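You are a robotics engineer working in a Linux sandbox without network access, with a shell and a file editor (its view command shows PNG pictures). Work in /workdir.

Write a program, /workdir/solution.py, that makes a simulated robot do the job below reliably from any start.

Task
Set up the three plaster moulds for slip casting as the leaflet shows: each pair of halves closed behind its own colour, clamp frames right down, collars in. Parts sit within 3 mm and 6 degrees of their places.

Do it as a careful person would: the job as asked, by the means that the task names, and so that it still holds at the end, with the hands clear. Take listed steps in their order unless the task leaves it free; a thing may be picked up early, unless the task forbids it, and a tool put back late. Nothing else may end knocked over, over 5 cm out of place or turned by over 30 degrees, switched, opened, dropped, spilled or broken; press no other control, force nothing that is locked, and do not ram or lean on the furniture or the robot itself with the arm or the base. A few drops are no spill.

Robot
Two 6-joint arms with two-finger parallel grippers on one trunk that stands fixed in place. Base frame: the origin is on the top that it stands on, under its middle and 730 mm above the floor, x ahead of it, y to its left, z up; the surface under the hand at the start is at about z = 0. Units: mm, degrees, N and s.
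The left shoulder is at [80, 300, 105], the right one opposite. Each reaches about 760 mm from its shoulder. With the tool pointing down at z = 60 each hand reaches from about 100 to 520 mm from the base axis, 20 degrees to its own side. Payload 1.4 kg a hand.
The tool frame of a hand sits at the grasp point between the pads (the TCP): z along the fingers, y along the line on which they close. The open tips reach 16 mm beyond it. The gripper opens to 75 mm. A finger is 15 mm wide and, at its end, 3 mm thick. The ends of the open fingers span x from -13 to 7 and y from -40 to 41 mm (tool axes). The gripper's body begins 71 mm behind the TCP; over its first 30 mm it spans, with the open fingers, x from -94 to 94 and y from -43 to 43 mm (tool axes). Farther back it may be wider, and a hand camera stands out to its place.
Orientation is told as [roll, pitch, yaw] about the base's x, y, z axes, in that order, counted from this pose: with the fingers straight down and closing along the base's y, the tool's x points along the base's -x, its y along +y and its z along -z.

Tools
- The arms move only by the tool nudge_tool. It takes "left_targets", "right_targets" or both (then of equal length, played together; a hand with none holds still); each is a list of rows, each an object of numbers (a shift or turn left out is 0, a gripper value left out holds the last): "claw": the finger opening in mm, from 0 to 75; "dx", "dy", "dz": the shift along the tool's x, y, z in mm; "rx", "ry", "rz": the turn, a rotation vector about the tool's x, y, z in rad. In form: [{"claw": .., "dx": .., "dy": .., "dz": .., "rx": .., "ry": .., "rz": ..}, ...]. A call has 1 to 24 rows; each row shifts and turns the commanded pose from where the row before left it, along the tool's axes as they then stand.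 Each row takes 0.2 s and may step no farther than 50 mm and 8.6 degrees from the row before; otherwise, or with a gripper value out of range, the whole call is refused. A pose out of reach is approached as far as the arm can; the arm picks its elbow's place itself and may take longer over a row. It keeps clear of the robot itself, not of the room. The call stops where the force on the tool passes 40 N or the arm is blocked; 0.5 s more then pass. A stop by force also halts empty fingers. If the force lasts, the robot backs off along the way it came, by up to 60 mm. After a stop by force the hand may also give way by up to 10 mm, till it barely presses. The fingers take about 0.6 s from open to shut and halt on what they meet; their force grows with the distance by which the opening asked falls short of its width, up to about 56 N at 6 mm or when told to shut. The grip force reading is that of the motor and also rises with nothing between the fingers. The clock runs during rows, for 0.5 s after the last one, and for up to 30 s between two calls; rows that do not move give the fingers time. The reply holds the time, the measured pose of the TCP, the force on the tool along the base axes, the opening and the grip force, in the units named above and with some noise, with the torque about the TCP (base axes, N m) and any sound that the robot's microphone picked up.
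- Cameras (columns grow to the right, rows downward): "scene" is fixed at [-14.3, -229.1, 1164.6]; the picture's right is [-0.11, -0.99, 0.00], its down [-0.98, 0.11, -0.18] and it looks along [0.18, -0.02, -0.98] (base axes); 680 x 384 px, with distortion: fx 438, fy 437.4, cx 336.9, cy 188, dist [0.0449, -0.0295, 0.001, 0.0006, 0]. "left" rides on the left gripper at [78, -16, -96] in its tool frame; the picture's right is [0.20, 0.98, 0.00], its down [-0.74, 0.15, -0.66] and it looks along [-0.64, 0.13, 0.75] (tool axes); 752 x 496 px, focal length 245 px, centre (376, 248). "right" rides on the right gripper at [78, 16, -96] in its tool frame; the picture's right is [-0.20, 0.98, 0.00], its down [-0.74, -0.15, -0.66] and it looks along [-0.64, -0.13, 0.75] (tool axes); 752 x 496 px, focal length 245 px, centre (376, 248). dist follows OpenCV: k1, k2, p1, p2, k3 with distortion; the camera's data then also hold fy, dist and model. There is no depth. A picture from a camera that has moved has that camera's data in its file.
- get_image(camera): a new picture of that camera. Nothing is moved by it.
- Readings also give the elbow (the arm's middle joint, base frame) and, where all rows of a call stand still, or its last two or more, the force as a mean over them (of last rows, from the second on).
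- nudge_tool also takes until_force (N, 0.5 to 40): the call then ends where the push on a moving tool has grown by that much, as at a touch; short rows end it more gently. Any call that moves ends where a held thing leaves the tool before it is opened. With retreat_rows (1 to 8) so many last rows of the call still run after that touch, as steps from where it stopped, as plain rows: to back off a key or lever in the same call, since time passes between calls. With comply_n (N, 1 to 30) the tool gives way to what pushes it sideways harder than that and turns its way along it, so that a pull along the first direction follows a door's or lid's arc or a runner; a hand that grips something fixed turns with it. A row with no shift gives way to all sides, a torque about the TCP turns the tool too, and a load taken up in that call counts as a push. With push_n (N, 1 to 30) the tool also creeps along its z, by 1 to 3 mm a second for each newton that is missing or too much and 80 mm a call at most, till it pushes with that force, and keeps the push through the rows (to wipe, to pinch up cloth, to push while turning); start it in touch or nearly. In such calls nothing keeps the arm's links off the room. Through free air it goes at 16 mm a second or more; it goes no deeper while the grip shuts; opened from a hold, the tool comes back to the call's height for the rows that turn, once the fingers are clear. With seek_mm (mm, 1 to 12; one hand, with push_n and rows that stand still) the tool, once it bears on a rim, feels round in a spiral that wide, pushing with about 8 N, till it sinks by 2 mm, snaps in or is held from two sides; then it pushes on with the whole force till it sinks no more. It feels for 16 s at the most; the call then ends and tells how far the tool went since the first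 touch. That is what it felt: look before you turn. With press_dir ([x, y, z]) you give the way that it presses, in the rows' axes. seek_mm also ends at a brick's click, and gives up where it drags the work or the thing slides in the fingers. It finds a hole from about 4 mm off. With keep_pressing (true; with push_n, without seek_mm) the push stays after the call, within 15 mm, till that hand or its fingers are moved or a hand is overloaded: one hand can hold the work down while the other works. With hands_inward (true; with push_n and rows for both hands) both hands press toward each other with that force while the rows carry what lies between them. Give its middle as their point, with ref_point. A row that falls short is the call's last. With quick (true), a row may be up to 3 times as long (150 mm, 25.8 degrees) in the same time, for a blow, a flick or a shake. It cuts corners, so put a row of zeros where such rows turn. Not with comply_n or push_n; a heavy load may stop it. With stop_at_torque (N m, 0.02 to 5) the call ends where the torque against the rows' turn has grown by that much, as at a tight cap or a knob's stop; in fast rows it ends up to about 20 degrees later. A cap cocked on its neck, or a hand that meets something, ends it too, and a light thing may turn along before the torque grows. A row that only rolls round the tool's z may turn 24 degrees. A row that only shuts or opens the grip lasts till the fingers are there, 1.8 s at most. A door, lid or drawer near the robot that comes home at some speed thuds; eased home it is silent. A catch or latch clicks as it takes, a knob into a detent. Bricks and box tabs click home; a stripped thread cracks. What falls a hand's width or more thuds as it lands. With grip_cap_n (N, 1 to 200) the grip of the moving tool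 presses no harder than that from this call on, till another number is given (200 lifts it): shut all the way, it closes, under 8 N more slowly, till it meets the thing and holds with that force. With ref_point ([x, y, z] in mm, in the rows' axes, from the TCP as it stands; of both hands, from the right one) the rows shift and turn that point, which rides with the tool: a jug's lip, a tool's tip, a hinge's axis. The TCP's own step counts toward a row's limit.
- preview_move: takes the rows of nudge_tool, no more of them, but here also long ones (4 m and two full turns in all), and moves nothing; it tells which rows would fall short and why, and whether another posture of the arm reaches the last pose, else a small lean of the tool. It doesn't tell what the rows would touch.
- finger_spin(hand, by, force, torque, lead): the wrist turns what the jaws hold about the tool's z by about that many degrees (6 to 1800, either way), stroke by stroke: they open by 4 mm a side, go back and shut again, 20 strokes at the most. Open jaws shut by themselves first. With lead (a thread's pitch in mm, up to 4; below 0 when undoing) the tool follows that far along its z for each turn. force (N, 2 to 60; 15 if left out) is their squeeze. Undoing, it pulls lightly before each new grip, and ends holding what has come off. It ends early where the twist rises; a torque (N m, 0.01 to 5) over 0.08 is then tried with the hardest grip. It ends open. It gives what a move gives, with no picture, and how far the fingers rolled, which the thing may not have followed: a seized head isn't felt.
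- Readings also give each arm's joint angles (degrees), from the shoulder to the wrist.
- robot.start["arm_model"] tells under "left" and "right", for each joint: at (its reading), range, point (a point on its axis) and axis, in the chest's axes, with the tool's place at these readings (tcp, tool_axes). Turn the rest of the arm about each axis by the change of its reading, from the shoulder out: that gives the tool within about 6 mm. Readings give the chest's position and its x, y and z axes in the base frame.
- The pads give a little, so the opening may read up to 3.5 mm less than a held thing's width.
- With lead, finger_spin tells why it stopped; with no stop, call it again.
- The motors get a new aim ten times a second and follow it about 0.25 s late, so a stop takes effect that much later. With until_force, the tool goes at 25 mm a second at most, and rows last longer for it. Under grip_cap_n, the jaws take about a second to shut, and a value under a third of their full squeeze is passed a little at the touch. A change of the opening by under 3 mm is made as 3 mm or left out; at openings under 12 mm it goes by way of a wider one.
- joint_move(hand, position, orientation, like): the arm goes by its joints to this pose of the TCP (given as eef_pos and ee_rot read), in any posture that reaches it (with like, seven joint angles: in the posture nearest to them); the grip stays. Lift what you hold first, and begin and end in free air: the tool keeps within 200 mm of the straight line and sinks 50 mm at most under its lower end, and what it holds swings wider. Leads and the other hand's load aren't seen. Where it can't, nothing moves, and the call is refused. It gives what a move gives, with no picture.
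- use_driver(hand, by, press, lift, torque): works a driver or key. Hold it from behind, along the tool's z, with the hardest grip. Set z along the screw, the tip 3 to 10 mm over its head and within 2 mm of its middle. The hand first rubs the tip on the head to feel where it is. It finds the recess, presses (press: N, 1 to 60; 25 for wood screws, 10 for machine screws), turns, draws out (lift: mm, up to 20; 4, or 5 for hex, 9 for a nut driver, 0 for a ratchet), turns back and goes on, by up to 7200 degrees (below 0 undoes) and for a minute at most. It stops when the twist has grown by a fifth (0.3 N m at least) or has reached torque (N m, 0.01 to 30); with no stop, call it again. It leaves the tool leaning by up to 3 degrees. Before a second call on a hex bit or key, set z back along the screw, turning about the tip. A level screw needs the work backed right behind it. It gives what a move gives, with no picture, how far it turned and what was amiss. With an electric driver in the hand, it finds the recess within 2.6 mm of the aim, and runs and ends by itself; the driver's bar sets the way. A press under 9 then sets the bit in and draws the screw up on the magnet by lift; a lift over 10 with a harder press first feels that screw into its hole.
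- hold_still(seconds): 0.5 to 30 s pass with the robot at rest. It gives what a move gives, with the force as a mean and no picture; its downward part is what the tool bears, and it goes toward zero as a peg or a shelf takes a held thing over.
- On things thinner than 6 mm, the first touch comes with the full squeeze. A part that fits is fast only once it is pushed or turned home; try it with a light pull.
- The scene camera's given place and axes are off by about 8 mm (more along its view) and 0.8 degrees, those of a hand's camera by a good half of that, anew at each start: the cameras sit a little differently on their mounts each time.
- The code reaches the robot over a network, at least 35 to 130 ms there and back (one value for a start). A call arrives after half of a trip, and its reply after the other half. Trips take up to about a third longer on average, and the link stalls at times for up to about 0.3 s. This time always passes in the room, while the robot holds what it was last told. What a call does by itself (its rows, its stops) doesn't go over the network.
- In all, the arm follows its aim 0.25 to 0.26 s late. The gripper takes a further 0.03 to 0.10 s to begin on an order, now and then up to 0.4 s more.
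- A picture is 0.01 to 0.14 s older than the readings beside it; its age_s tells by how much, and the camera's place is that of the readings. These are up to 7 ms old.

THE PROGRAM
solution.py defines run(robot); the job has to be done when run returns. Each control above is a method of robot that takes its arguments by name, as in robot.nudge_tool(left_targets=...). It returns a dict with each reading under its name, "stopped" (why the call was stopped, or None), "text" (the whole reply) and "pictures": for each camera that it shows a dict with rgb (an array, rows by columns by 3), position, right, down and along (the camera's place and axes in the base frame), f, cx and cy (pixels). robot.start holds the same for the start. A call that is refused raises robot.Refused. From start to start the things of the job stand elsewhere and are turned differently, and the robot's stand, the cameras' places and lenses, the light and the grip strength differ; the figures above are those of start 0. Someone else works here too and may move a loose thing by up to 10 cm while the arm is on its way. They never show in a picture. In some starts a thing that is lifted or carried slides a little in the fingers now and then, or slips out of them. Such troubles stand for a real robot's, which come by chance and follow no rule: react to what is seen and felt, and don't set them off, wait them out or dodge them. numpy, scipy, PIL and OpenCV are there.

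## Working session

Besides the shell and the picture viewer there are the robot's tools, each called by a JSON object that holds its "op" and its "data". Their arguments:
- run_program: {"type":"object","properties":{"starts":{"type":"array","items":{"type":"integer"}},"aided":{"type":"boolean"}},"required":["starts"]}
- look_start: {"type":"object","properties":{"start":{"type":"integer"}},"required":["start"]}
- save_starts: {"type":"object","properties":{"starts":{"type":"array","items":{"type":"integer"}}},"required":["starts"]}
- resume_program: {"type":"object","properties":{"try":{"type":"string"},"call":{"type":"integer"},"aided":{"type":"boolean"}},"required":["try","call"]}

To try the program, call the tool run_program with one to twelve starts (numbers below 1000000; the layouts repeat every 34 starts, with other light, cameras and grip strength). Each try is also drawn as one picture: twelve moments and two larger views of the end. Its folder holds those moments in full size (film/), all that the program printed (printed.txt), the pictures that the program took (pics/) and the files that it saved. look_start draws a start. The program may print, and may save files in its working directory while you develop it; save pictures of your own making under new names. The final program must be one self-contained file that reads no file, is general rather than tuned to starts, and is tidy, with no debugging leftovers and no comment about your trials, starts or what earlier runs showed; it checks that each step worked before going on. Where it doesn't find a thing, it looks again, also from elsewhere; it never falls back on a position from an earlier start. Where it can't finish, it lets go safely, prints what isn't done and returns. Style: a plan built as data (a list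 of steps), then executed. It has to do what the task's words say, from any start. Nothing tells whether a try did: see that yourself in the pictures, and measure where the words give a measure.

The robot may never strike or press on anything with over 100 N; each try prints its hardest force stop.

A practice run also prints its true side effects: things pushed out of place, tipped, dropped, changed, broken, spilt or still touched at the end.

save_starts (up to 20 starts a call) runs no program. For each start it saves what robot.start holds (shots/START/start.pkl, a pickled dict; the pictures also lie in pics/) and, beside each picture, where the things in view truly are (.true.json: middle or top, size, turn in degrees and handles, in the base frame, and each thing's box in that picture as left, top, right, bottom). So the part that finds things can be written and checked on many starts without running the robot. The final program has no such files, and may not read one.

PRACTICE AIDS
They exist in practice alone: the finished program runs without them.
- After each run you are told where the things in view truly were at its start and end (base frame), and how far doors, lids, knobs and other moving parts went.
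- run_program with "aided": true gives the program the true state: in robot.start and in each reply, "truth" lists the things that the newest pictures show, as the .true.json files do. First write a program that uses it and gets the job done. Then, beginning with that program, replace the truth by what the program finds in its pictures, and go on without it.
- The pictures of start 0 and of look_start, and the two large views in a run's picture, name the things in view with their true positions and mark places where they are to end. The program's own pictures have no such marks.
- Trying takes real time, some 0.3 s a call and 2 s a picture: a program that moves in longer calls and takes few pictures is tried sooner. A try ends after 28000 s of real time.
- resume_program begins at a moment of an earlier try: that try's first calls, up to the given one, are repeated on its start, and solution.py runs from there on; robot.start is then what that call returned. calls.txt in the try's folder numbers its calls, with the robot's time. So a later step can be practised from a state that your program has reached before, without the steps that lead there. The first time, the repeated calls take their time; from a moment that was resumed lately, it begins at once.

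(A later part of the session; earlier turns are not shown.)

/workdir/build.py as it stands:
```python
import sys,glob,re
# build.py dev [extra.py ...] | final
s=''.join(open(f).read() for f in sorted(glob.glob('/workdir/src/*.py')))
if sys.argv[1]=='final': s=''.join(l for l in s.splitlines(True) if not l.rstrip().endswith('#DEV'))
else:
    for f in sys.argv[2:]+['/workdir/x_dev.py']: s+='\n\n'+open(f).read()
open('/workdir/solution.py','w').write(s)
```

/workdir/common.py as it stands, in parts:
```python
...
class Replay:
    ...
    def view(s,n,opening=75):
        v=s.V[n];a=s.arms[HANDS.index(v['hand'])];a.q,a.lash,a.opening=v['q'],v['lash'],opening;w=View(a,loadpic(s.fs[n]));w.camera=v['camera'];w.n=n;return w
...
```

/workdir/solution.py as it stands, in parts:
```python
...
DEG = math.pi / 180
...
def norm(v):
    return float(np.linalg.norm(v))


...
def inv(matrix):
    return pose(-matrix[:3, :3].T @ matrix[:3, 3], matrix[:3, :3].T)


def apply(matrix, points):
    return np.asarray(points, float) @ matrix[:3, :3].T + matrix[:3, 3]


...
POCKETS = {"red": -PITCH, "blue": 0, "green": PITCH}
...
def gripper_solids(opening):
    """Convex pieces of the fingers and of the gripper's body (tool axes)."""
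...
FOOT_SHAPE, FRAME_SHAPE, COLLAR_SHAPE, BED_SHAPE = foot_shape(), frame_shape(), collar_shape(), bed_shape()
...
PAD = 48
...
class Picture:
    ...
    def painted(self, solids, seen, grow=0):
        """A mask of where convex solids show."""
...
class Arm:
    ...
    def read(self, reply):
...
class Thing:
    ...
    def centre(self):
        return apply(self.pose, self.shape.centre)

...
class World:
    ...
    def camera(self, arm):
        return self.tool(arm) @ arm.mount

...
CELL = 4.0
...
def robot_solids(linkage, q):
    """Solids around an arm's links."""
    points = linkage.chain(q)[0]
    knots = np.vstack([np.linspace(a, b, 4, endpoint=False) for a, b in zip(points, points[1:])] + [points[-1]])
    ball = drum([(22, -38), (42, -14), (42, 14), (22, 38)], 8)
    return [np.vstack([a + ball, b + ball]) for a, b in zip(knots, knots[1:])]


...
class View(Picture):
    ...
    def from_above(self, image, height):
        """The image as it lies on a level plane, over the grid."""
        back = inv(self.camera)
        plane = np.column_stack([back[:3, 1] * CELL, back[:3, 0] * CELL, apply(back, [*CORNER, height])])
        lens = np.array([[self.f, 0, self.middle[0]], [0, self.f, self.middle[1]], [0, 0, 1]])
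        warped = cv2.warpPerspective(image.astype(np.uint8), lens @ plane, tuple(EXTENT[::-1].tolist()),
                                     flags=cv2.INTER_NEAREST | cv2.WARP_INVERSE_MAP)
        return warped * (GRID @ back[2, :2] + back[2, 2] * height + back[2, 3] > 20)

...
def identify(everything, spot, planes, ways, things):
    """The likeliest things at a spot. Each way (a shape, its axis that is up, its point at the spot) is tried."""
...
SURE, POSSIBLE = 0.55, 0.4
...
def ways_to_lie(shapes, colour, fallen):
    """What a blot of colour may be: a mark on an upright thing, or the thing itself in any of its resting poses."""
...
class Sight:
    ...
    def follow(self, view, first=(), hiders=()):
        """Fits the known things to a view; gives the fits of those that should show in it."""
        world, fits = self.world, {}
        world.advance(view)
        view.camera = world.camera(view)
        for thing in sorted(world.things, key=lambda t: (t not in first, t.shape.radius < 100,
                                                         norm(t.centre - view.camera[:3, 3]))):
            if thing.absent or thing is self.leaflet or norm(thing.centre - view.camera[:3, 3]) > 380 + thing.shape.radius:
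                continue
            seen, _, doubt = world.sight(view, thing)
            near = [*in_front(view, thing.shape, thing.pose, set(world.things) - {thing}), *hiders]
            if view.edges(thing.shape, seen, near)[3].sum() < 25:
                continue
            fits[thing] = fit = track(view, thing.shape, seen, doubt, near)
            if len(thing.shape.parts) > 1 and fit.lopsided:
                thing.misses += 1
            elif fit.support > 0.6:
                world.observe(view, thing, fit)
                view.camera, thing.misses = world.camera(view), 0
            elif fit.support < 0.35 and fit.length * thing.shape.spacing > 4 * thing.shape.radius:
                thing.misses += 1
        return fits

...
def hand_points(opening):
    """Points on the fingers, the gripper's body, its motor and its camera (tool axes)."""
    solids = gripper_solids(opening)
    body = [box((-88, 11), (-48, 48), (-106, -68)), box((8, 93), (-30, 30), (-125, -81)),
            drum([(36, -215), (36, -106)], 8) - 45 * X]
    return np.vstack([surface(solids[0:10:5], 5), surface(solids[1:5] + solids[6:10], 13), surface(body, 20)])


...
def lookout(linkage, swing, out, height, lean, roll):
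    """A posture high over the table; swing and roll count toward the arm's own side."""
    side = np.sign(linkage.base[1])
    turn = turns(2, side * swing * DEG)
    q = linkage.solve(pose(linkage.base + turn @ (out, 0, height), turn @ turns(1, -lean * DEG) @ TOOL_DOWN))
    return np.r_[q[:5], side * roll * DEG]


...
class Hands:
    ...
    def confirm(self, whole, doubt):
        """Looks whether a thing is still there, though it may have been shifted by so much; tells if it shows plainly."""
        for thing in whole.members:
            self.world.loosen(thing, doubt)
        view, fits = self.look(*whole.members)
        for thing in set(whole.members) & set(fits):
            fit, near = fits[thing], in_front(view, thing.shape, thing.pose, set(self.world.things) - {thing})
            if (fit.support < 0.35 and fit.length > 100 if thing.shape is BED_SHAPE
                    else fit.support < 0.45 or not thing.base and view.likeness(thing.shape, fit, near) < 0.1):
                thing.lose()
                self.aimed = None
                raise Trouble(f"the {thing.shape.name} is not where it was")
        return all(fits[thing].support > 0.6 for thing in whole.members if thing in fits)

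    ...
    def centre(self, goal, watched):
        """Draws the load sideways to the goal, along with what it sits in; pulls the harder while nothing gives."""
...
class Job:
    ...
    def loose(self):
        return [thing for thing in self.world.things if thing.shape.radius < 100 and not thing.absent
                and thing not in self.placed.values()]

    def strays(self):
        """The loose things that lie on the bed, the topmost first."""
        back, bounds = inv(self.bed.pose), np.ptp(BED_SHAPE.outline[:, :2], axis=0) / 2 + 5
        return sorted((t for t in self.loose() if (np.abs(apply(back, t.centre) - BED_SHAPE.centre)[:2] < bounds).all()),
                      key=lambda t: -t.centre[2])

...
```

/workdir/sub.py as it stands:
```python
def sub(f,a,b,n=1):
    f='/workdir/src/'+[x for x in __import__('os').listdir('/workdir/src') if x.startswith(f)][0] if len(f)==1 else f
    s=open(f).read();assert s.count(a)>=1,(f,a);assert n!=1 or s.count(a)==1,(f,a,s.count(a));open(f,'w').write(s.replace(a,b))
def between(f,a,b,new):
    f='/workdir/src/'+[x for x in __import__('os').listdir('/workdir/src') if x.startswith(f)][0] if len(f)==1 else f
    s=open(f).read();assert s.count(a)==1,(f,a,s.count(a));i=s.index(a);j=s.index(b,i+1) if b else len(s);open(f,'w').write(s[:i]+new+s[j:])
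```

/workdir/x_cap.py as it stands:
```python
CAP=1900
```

```bash
cd /workdir; sed -n 957,996p runs/022_start235/log.txt | cut -c1-170; sed -n 669p runs/022_start220/log.txt; for n in 417 1012 1288 1347 1355 1416 1701 1806 1809 1834; do sed -n "$((n-1)),$((n+2))p" solution.py; echo ---; done
```

```text
== DO closed pair of the blue mould left True 0.50 [259.  93.  73.] 10 50
travel left [array([260., 190., 145.]), array([253.,  85., 176.]), array([253.,  85., 176.])]
  drive l 10 t669.4 F [-1  2 -2] w64.7 behind [-0.2  0.5 -0.1  0.1 -0.5 -0.7] h [-1  1 -1  1 -1 -1] 
look 173 blue:77 blue:87 bed:89 board:88 green:85 green:86 red p:85
confirm 0.87 1.48
confirm 0.77 1.51
steer [-1.1 1.2 -40.5 -0.1 0.1 0.4] [-0.03 -1.45 10.8  -9.27  0.05 -0.47] 
  drive l 7 t671.8 F [ 2 -2  1] w64.7 behind [-0.  -0.9  0.8 -0.7 -0.2 -0.4] h [-1 -1  1 -1 -1 -1] 
look 174 blue:80 blue:87 bed:90 board:92 green:90 green:89 red p:83
confirm 0.87 1.50
confirm 0.81 1.61
aligned [-0.2 -0.5 -0.1 -0.3 0.1 0.0]
steer [-0.2 -0.5 -25.2 -0.3 0.1 0.0] [ 0.   -0.    5.74 -5.82  0.3  -0.04] 
  drive l 7 t674.2 F [ 1 -2  0] w64.7 behind [-0.  -0.5  0.7 -0.4  0.4 -0.2] h [-1 -1  1 -1  1 -1] 
look 175 blue:86 blue:88 bed:90 board:93 green:88 green:88 red p:81
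confirm 0.88 1.46
confirm 0.86 1.75
steer [0.3 0.6 -2.3 0.3 0.3 -0.4] [ 0.    0.49  0.    0.   -0.12  0.4 ] 
  drive l 5 t676.4 F [-1  1  1] w64.7 behind [ 0.   0.5  0.7 -0.4  0.4  0.4] h [-1  1  1 -1  1  1] 
look 176 blue:86 blue:87 bed:91 board:93 green:88 green:87 red p:82
aligned [0.5 0.2 1.8 -0.4 -0.3 0.0]
  drive l 5 t683.1 F [0 0 4] w49.8 behind [ 0.   0.6  0.7 -0.3  0.4  0.4] h [-1  1  1 -1  1  1] 
closed 49.80 [0.8 0.0 1.7 -0.4 0.4 0.1]
load 0.82 [0.2 -0.3 0.0 0.2 0.3 -0.2]
look 177 bed:91 board:94 green:88 green:88 red p:82 foot:52 foot:68
landing 0 [0.5 0.7 0.2 0.3 -0.2 0.4]
  drive l 2 t684.5 F [-1  1  1] w49.8 behind [ 0.   0.   0.1 -0.1  0.1  0. ] h [0 0 0 0 0 0] 
  drive l 4 t685.9 F [-1  1  0] w64.7 behind [ 0.1  0.   0.1 -0.1  0.2  0. ] h [0 0 0 0 0 0] 
  drive l 7 t687.9 F [-1  2 -2] w64.7 behind [ 0.3  0.7 -0.7  0.5  0.2  0.3] h [ 1  1 -1  1  0  1] 
look 178 blue :67 bed:89 board:91 green:88 green:88 red p:83 foot:69
confirm 0.67 2.04
== RESULT closed pair of the blue mould [-0.9 -3.7 5.9 0.4 0.3 -0.7] []
travel left [array([252.,  83., 147.]), array([240.,  71., 168.]), array([240.,  71., 168.])]
  drive l 28 t695.8 F [ 2 -2  2] w74.8 behind [-0.3 -0.8  0.6  0.6  0.4  0.3] h [-1 -1  1  1  1  1] 
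look 179 bed:88 blue :71 board:98 red p:87 green:85 green:94 frame:74
travel left [array([240.,  71., 167.]), array([251., 491., 205.]), array([251., 491., 205.])]
  drive l 32 t704.0 F [-1 -3 -3] w74.8 behind [ 0.2  0.4 -0.4  0.3  0.2 -0.7] h [ 1  1 -1  1  1 -1] 
travel right [array([ 249., -493.,  200.]), array([265.,  55., 200.]), array([265.,  55., 160.])]
  drive r 26 t710.9 F [2 3 1] w74.5 behind [-0.  -0.7  0.4 -0.3  0.6  0.5] h [ 1 -1  1 -1  1  1] 
look 180 bed:97 blue :61 board:91 green:89 green:77 foot:40 red p:76
  drive l 4 t535.0 F [0 0 0] w71.5 behind [ 0.1 -0.  -0.  -0.   0.5 -0.1] h [0 0 0 0 0 0] left hand out of reach, approached as far as the arm can: row 1 (row 1: the arm can't take that pose from this posture; short by 0.0 mm and 5.0 degrees)
            maps = 127 * np.array(maps)
            self.responses = np.pad((maps - 0.6 * maps.mean(0)).round().astype(np.int8), ((0, 0), (PAD, PAD), (PAD, PAD)))
        return self.responses

---
            self.free &= ~self.painted(robot_solids(other.linkage, other.q), inv(self.camera), 4)
            self.free &= ~self.painted(gripper_solids(other.opening), inv(self.camera) @ other.linkage.tool(other.q), 12)
        self.unexplained = self.free.copy()

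---
                                                         norm(t.centre - view.camera[:3, 3]))):
            if thing.absent or thing is self.leaflet or norm(thing.centre - view.camera[:3, 3]) > 380 + thing.shape.radius:
                continue
            seen, _, doubt = world.sight(view, thing)
---
                    break
                things = self.world.things + [Thing(g.shape, g.pose, None) for g in found if g.score > SURE or not fallen]
                self.account(views, things)
                spots = ((spot, grounds(self.board.pose, spot) if lift is None else perches(things, spot, lift))
---
                    break
                best = [guess for guess in identify(views, spot, planes, ways_to_lie(shapes, colour, fallen), things)[:1]
                        if guess.score > (SURE if colour in POCKETS else POSSIBLE)]
                found += best
---
        heap = (np.bincount(labels[heights > 70], minlength=count) > 60)[labels] & (heights > 0)
        return heap * np.minimum(heights, 30 + 2.5 * CELL * cv2.distanceTransform(heap.astype(np.uint8), cv2.DIST_L2, 5))


---
                place = resting(shape, up, yaw * DEG)
                lowest = [[(hand_points(grip.width) @ tool[2, :3]).min() + tool[2, 3] for grip, tool in zip(self.grips, side)]
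                          for side in place @ self.sides]
                stops.append(np.array([shifted(place, spot) for spot in spots]).reshape(-1, 4, 4))
---
        knots = [arm.link, *path]
        postures = np.vstack([np.linspace(a, b, 2 + int(np.abs(b - a).max() / (3 * DEG))) for a, b in zip(knots, knots[1:])])
        if all(linkage.room(q) > 0 for q in path) and terrain.spares_arm(linkage, postures).all():
            tools = linkage.tool(postures) @ error
---
            tools = linkage.tool(postures) @ error
            ends, aside = (np.minimum(*(np.linalg.norm(tools[:, :axes, 3] - tools[i, :axes, 3], axis=1) for i in (0, -1)))
                           for axes in (3, 2))
            tools[:, 2, 3] -= np.clip(ends / 4 - 2, -2, 12)
---
    for arm in arms:
        family = np.array([lookout(arm.linkage, swing, out, *level, roll) for swing, out, level, roll in itertools.product(
            range(-105, 106, 15), (170, 230, 290, 350, 410), ((200, 14), (160, 8), (160, 25)), range(-110, 111, 55))])
        family = family[arm.linkage.room(family) > 3 * DEG]
---
```

```bash
cd /workdir; sed -n 996,1067p runs/022_start235/log.txt | cut -c1-150 | grep -v "^  drive" | head -50; export OMP_NUM_THREADS=1; python vw.py 022_start235 177,178,179,180 full 2
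```

```text
look 180 bed:97 blue :61 board:91 green:89 green:77 foot:40 red p:76
== SEEN foot of the blue mould [0.4 0.7 -1.0 -0.3 0.2 -0.1] [0.41]
== SEEN closed pair of the blue mould [-0.8 0.1 6.8 -0.1 0.1 -0.7] [0.71, 0.62]
== UNDO closed pair of the blue mould
== SPLIT blue
travel right [array([263.,  56., 162.]), array([265.,  55., 160.]), array([265.,  55., 160.])]
look 181 bed:92 blue:66 blue:79 board:92 green:89 green:78 red p:81
travel right [array([267.,  56., 230.]), array([ 251., -491.,  230.]), array([ 251., -491.,  205.])]
travel left [array([251., 492., 205.]), array([215., 104., 168.]), array([215., 104., 168.])]
look 182 bed:92 blue:95 blue:92 board:90 red p:70 green:91 green:83
== SEEN foot of the blue mould [0.4 0.7 -1.1 -0.3 0.2 -0.1] []
== SEEN left half of the blue mould [-2.4 -1.1 1.7 0.2 0.1 -0.7] [0.79, 0.95]
== SEEN right half of the blue mould [0.7 -2.0 2.2 -0.6 -0.4 0.0] [0.66, 0.92]
== DO closed pair of the blue mould left True 0.50 [258.  95.  75.] 10 50
travel left [array([214., 105., 167.]), array([252.,  87., 178.]), array([252.,  87., 178.])]
look 183 blue:78 blue:85 bed:89 board:86 green:84 green:83 red p:85
confirm 0.85 1.44
confirm 0.78 1.50
steer [0.2 0.0 -39.1 0.6 -0.0 0.2] [-0.35 -0.68  9.65 -8.53 -0.5  -0.46] 
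look 184 blue:81 blue:86 bed:90 board:92 green:88 green:87 red p:83
confirm 0.87 1.49
confirm 0.81 1.62
aligned [0.5 -1.7 1.5 -0.1 -0.1 -0.4]
steer [0.5 -1.8 -23.8 -0.1 -0.1 -0.4] [-0.31  0.24  5.15 -5.53 -0.05  0.05] 
look 185 blue:82 blue:87 bed:90 board:94 green:85 green:84 red p:81
confirm 0.88 1.49
confirm 0.82 1.64
steer [-0.9 0.6 -3.1 0.4 0.2 -0.4] [0.   0.67 0.   0.21 0.14 0.37] 
look 186 blue:86 blue:89 bed:91 board:93 green:90 green:88 red p:82
steer [1.1 0.0 0.7 -0.4 -0.7 -0.1] [ 0.    0.    0.   -0.2  -0.23  0.14] 
look 187 blue:86 blue:89 bed:91 board:93 green:89 green:89 red p:82
steer [1.7 -0.2 1.6 -0.6 -0.9 0.4] [ 0.   -0.38  0.   -0.27 -0.39 -0.33] 
look 188 blue:86 blue:87 bed:91 board:94 green:85 green:85 red p:80
aligned [-0.3 -0.0 1.6 -0.7 -0.4 0.0]
closed 49.60 [0.0 0.0 1.7 -0.6 0.4 0.1]
load 0.81 [1.0 -0.2 0.4 0.1 0.4 -0.2]
look 189 bed:91 board:93 green:87 green:86 red p:82 foot:50 foot:60
landing 0 [1.2 0.5 -0.1 0.4 -0.3 0.6]
steer [1.0 -1.7 2.9 -0.8 -0.9 0.6] [ 0.   -0.64  0.   -0.15  0.02 -0.63] 
load 0.83 [0.1 -0.0 0.0 0.0 0.1 -0.0]
look 190 bed:91 board:94 green:88 green:86 red p:82 foot:47 foot:59
steer [0.3 -0.5 2.3 -0.5 -0.6 -0.1] [ 0.   -0.49  0.   -0.01  0.04  0.04] 
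load 0.84 [-0.0 -0.0 0.0 0.0 -0.0 -0.0]
look 191 bed:91 board:93 green:90 green:89 red p:82 foot:53 foot:54
steer [0.3 -0.5 2.3 -0.5 -0.6 -0.1] [ 0.   -0.5   0.   -0.01  0.02  0.06] 
load 0.89 [-0.2 0.0 0.0 -0.0 -0.2 -0.0]
look 192 bed:91 board:92 green:87 green:86 red p:81 foot:41 foot:56
aligned [-0.1 -0.1 0.0 -0.0 0.0 -0.1]
dip 6.90
load 0.82 [0.1 0.0 -0.0 -0.0 0.1 -0.0]
```

View /workdir/v/a.png

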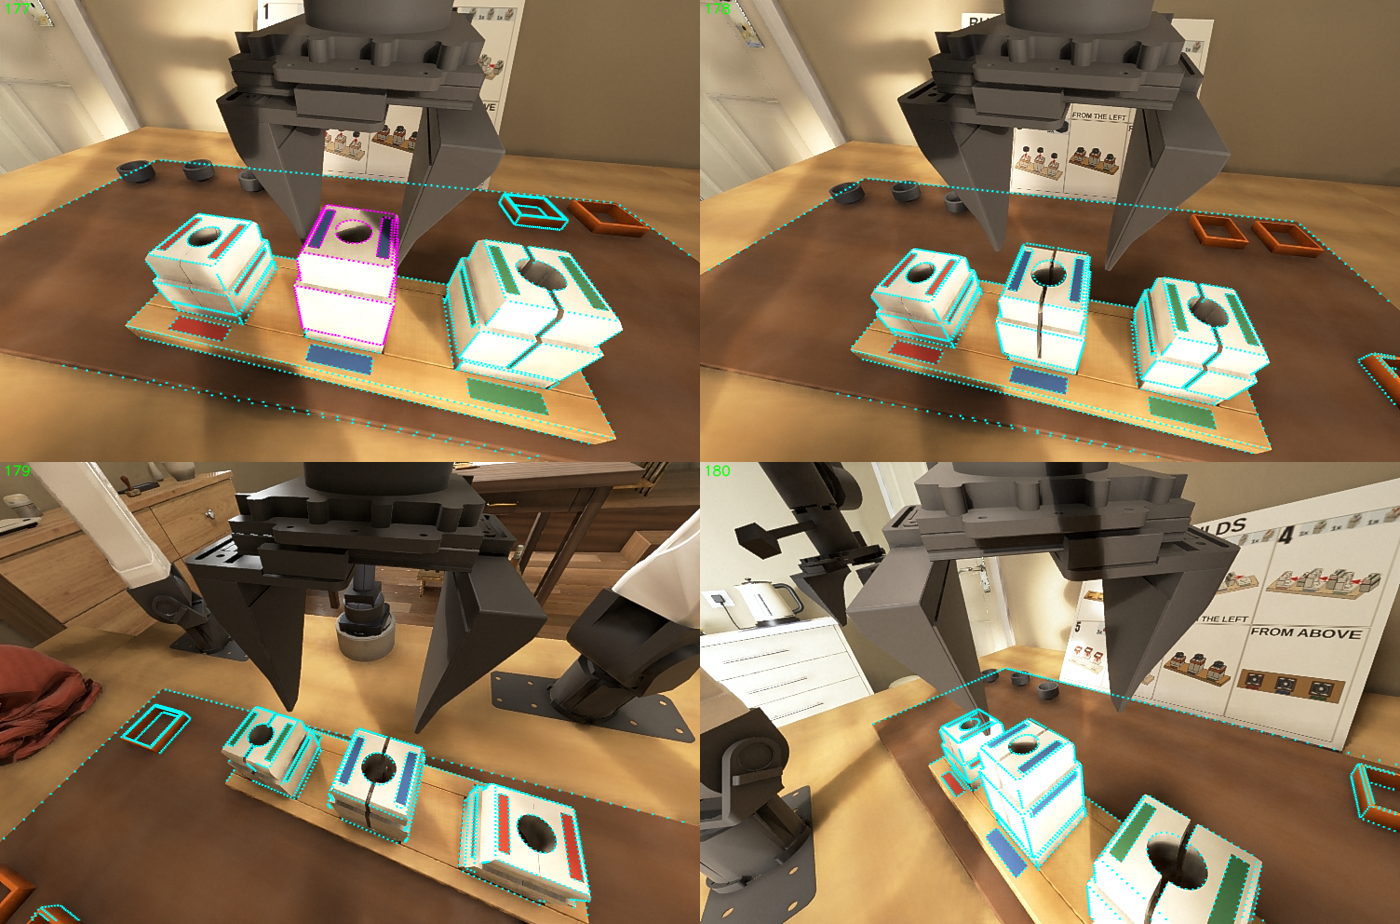

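```bash
cd /workdir; python - <<'E'
exec(open('/workdir/sub.py').read())
sub('c','''            self.responses = np.pad((maps - 0.6 * maps.mean(0)).round().astype(np.int8), ((0, 0), (PAD, PAD), (PAD, PAD)))''',
'''            maps = (maps - 0.6 * maps.mean(0)).round().astype(np.int8)
            self.responses = np.pad(maps, ((0, 0), (PAD, PAD), (PAD, PAD)))''')
sub('f','''            self.free &= ~self.painted(robot_solids(other.linkage, other.q), inv(self.camera), 4)
            self.free &= ~self.painted(gripper_solids(other.opening), inv(self.camera) @ other.linkage.tool(other.q), 12)''',
'''            back = inv(self.camera)
            self.free &= ~self.painted(robot_solids(other.linkage, other.q), back, 4)
            self.free &= ~self.painted(gripper_solids(other.opening), back @ other.linkage.tool(other.q), 12)''')
sub('f','''        for thing in sorted(world.things, key=lambda t: (t not in first, t.shape.radius < 100,
                                                         norm(t.centre - view.camera[:3, 3]))):
            if thing.absent or thing is self.leaflet or norm(thing.centre - view.camera[:3, 3]) > 380 + thing.shape.radius:''',
'''        ranges = {thing: norm(thing.centre - view.camera[:3, 3]) for thing in world.things}
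        for thing in sorted(world.things, key=lambda t: (t not in first, t.shape.radius < 100, ranges[t])):
            if thing.absent or thing is self.leaflet or ranges[thing] > 380 + thing.shape.radius:''')
sub('f','''                things = self.world.things + [Thing(g.shape, g.pose, None) for g in found if g.score > SURE or not fallen]
''','''                things = [Thing(g.shape, g.pose, None) for g in found if g.score > SURE or not fallen]
                things = self.world.things + things
''')
sub('f','''                best = [guess for guess in identify(views, spot, planes, ways_to_lie(shapes, colour, fallen), things)[:1]
                        if guess.score > (SURE if colour in POCKETS else POSSIBLE)]''','''                guesses = identify(views, spot, planes, ways_to_lie(shapes, colour, fallen), things)
                best = [guess for guess in guesses[:1] if guess.score > (SURE if colour in POCKETS else POSSIBLE)]''')
sub('f','''        return heap * np.minimum(heights, 30 + 2.5 * CELL * cv2.distanceTransform(heap.astype(np.uint8), cv2.DIST_L2, 5))''',
'''        inside = CELL * cv2.distanceTransform(heap.astype(np.uint8), cv2.DIST_L2, 5)
        return heap * np.minimum(heights, 30 + 2.5 * inside)''')
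sub('g','''                lowest = [[(hand_points(grip.width) @ tool[2, :3]).min() + tool[2, 3] for grip, tool in zip(self.grips, side)]
                          for side in place @ self.sides]''','''                lowest = [[(hand_points(grip.width) @ tool[2, :3]).min() + tool[2, 3]
                           for grip, tool in zip(self.grips, side)] for side in place @ self.sides]''')
sub('g','''        postures = np.vstack([np.linspace(a, b, 2 + int(np.abs(b - a).max() / (3 * DEG))) for a, b in zip(knots, knots[1:])])''',
'''        postures = np.vstack([np.linspace(a, b, 2 + int(np.abs(b - a).max() / (3 * DEG)))
                              for a, b in zip(knots, knots[1:])])''')
sub('g','''            ends, aside = (np.minimum(*(np.linalg.norm(tools[:, :axes, 3] - tools[i, :axes, 3], axis=1) for i in (0, -1)))
                           for axes in (3, 2))''','''            ways = tools[:, None, :3, 3] - tools[[0, -1], :3, 3]
            ends, aside = (np.linalg.norm(ways[..., :axes], axis=2).min(1) for axes in (3, 2))''')
sub('g','''        family = np.array([lookout(arm.linkage, swing, out, *level, roll) for swing, out, level, roll in itertools.product(
            range(-105, 106, 15), (170, 230, 290, 350, 410), ((200, 14), (160, 8), (160, 25)), range(-110, 111, 55))])''',
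'''        family = np.array([lookout(arm.linkage, swing, out, *level, roll)
                           for swing in range(-105, 106, 15) for out in range(170, 411, 60)
                           for level in ((200, 14), (160, 8), (160, 25)) for roll in range(-110, 111, 55)])''')
sub('i','''        """Looks whether a thing is still there, though it may have been shifted by so much; tells if it shows plainly."""''',
'''        """Makes sure that a thing is still there, though shifted by up to the doubt; tells whether it shows plainly."""''')
sub('j','''        return sorted((t for t in self.loose() if (np.abs(apply(back, t.centre) - BED_SHAPE.centre)[:2] < bounds).all()),
                      key=lambda t: -t.centre[2])''','''        things = [t for t in self.loose() if (np.abs(apply(back, t.centre) - BED_SHAPE.centre)[:2] < bounds).all()]
        return sorted(things, key=lambda t: -t.centre[2])''')
E
python build.py final; awk 'length>120 {print FILENAME": "FNR": "length": "$0}' solution.py; python build.py dev x_cap.py; export OMP_NUM_THREADS=1 OPENBLAS_NUM_THREADS=1; (time ONE=1 python fake.py 112) 2>&1 | tail -30; grep "==" /tmp/f112/log.txt | grep -v "risk\|DO\|RESULT" | cut -c1-150
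```

```text
All three moulds are set up.
clock 272.3000000000001

real	1m31.354s
user	1m30.008s
sys	0m0.976s
== SCENE missing []
== SLID [-0.2 1.4 0.3 0.2 -0.1 0.3]
== SEEN foot of the red mould [0.4 0.4 0.5 -0.2 -0.1 0.0] [0.88, 0.9]
== SEEN closed pair of the red mould [1.1 0.2 -0.8 0.2 -0.3 -0.1] [0.63, 0.62]
== SEEN foot of the red mould [0.2 0.6 0.6 0.2 0.0 0.1] [0.9]
== SEEN closed pair of the red mould [0.8 0.4 -0.1 0.1 -0.2 -0.3] [0.66, 0.74]
== SEEN frame of the red mould [-0.7 -0.8 1.2 -1.2 0.5 -0.2] [0.85, 0.83]
== SEEN collar of the red mould [0.1 0.1 -0.3 -0.0 -0.3 -0.0] [0.95, 0.97]
== END cpu 89.51
```

```bash
cd /workdir; rm -rf old/v9; cp -r src old/v9; python build.py dev x_cap.py; cat x_cap.py src/x_cap.py 2>/dev/null; df -h /workdir | tail -1
```

```text
CAP=1900
/dev/vda        252G   12G   70G  15% /
```

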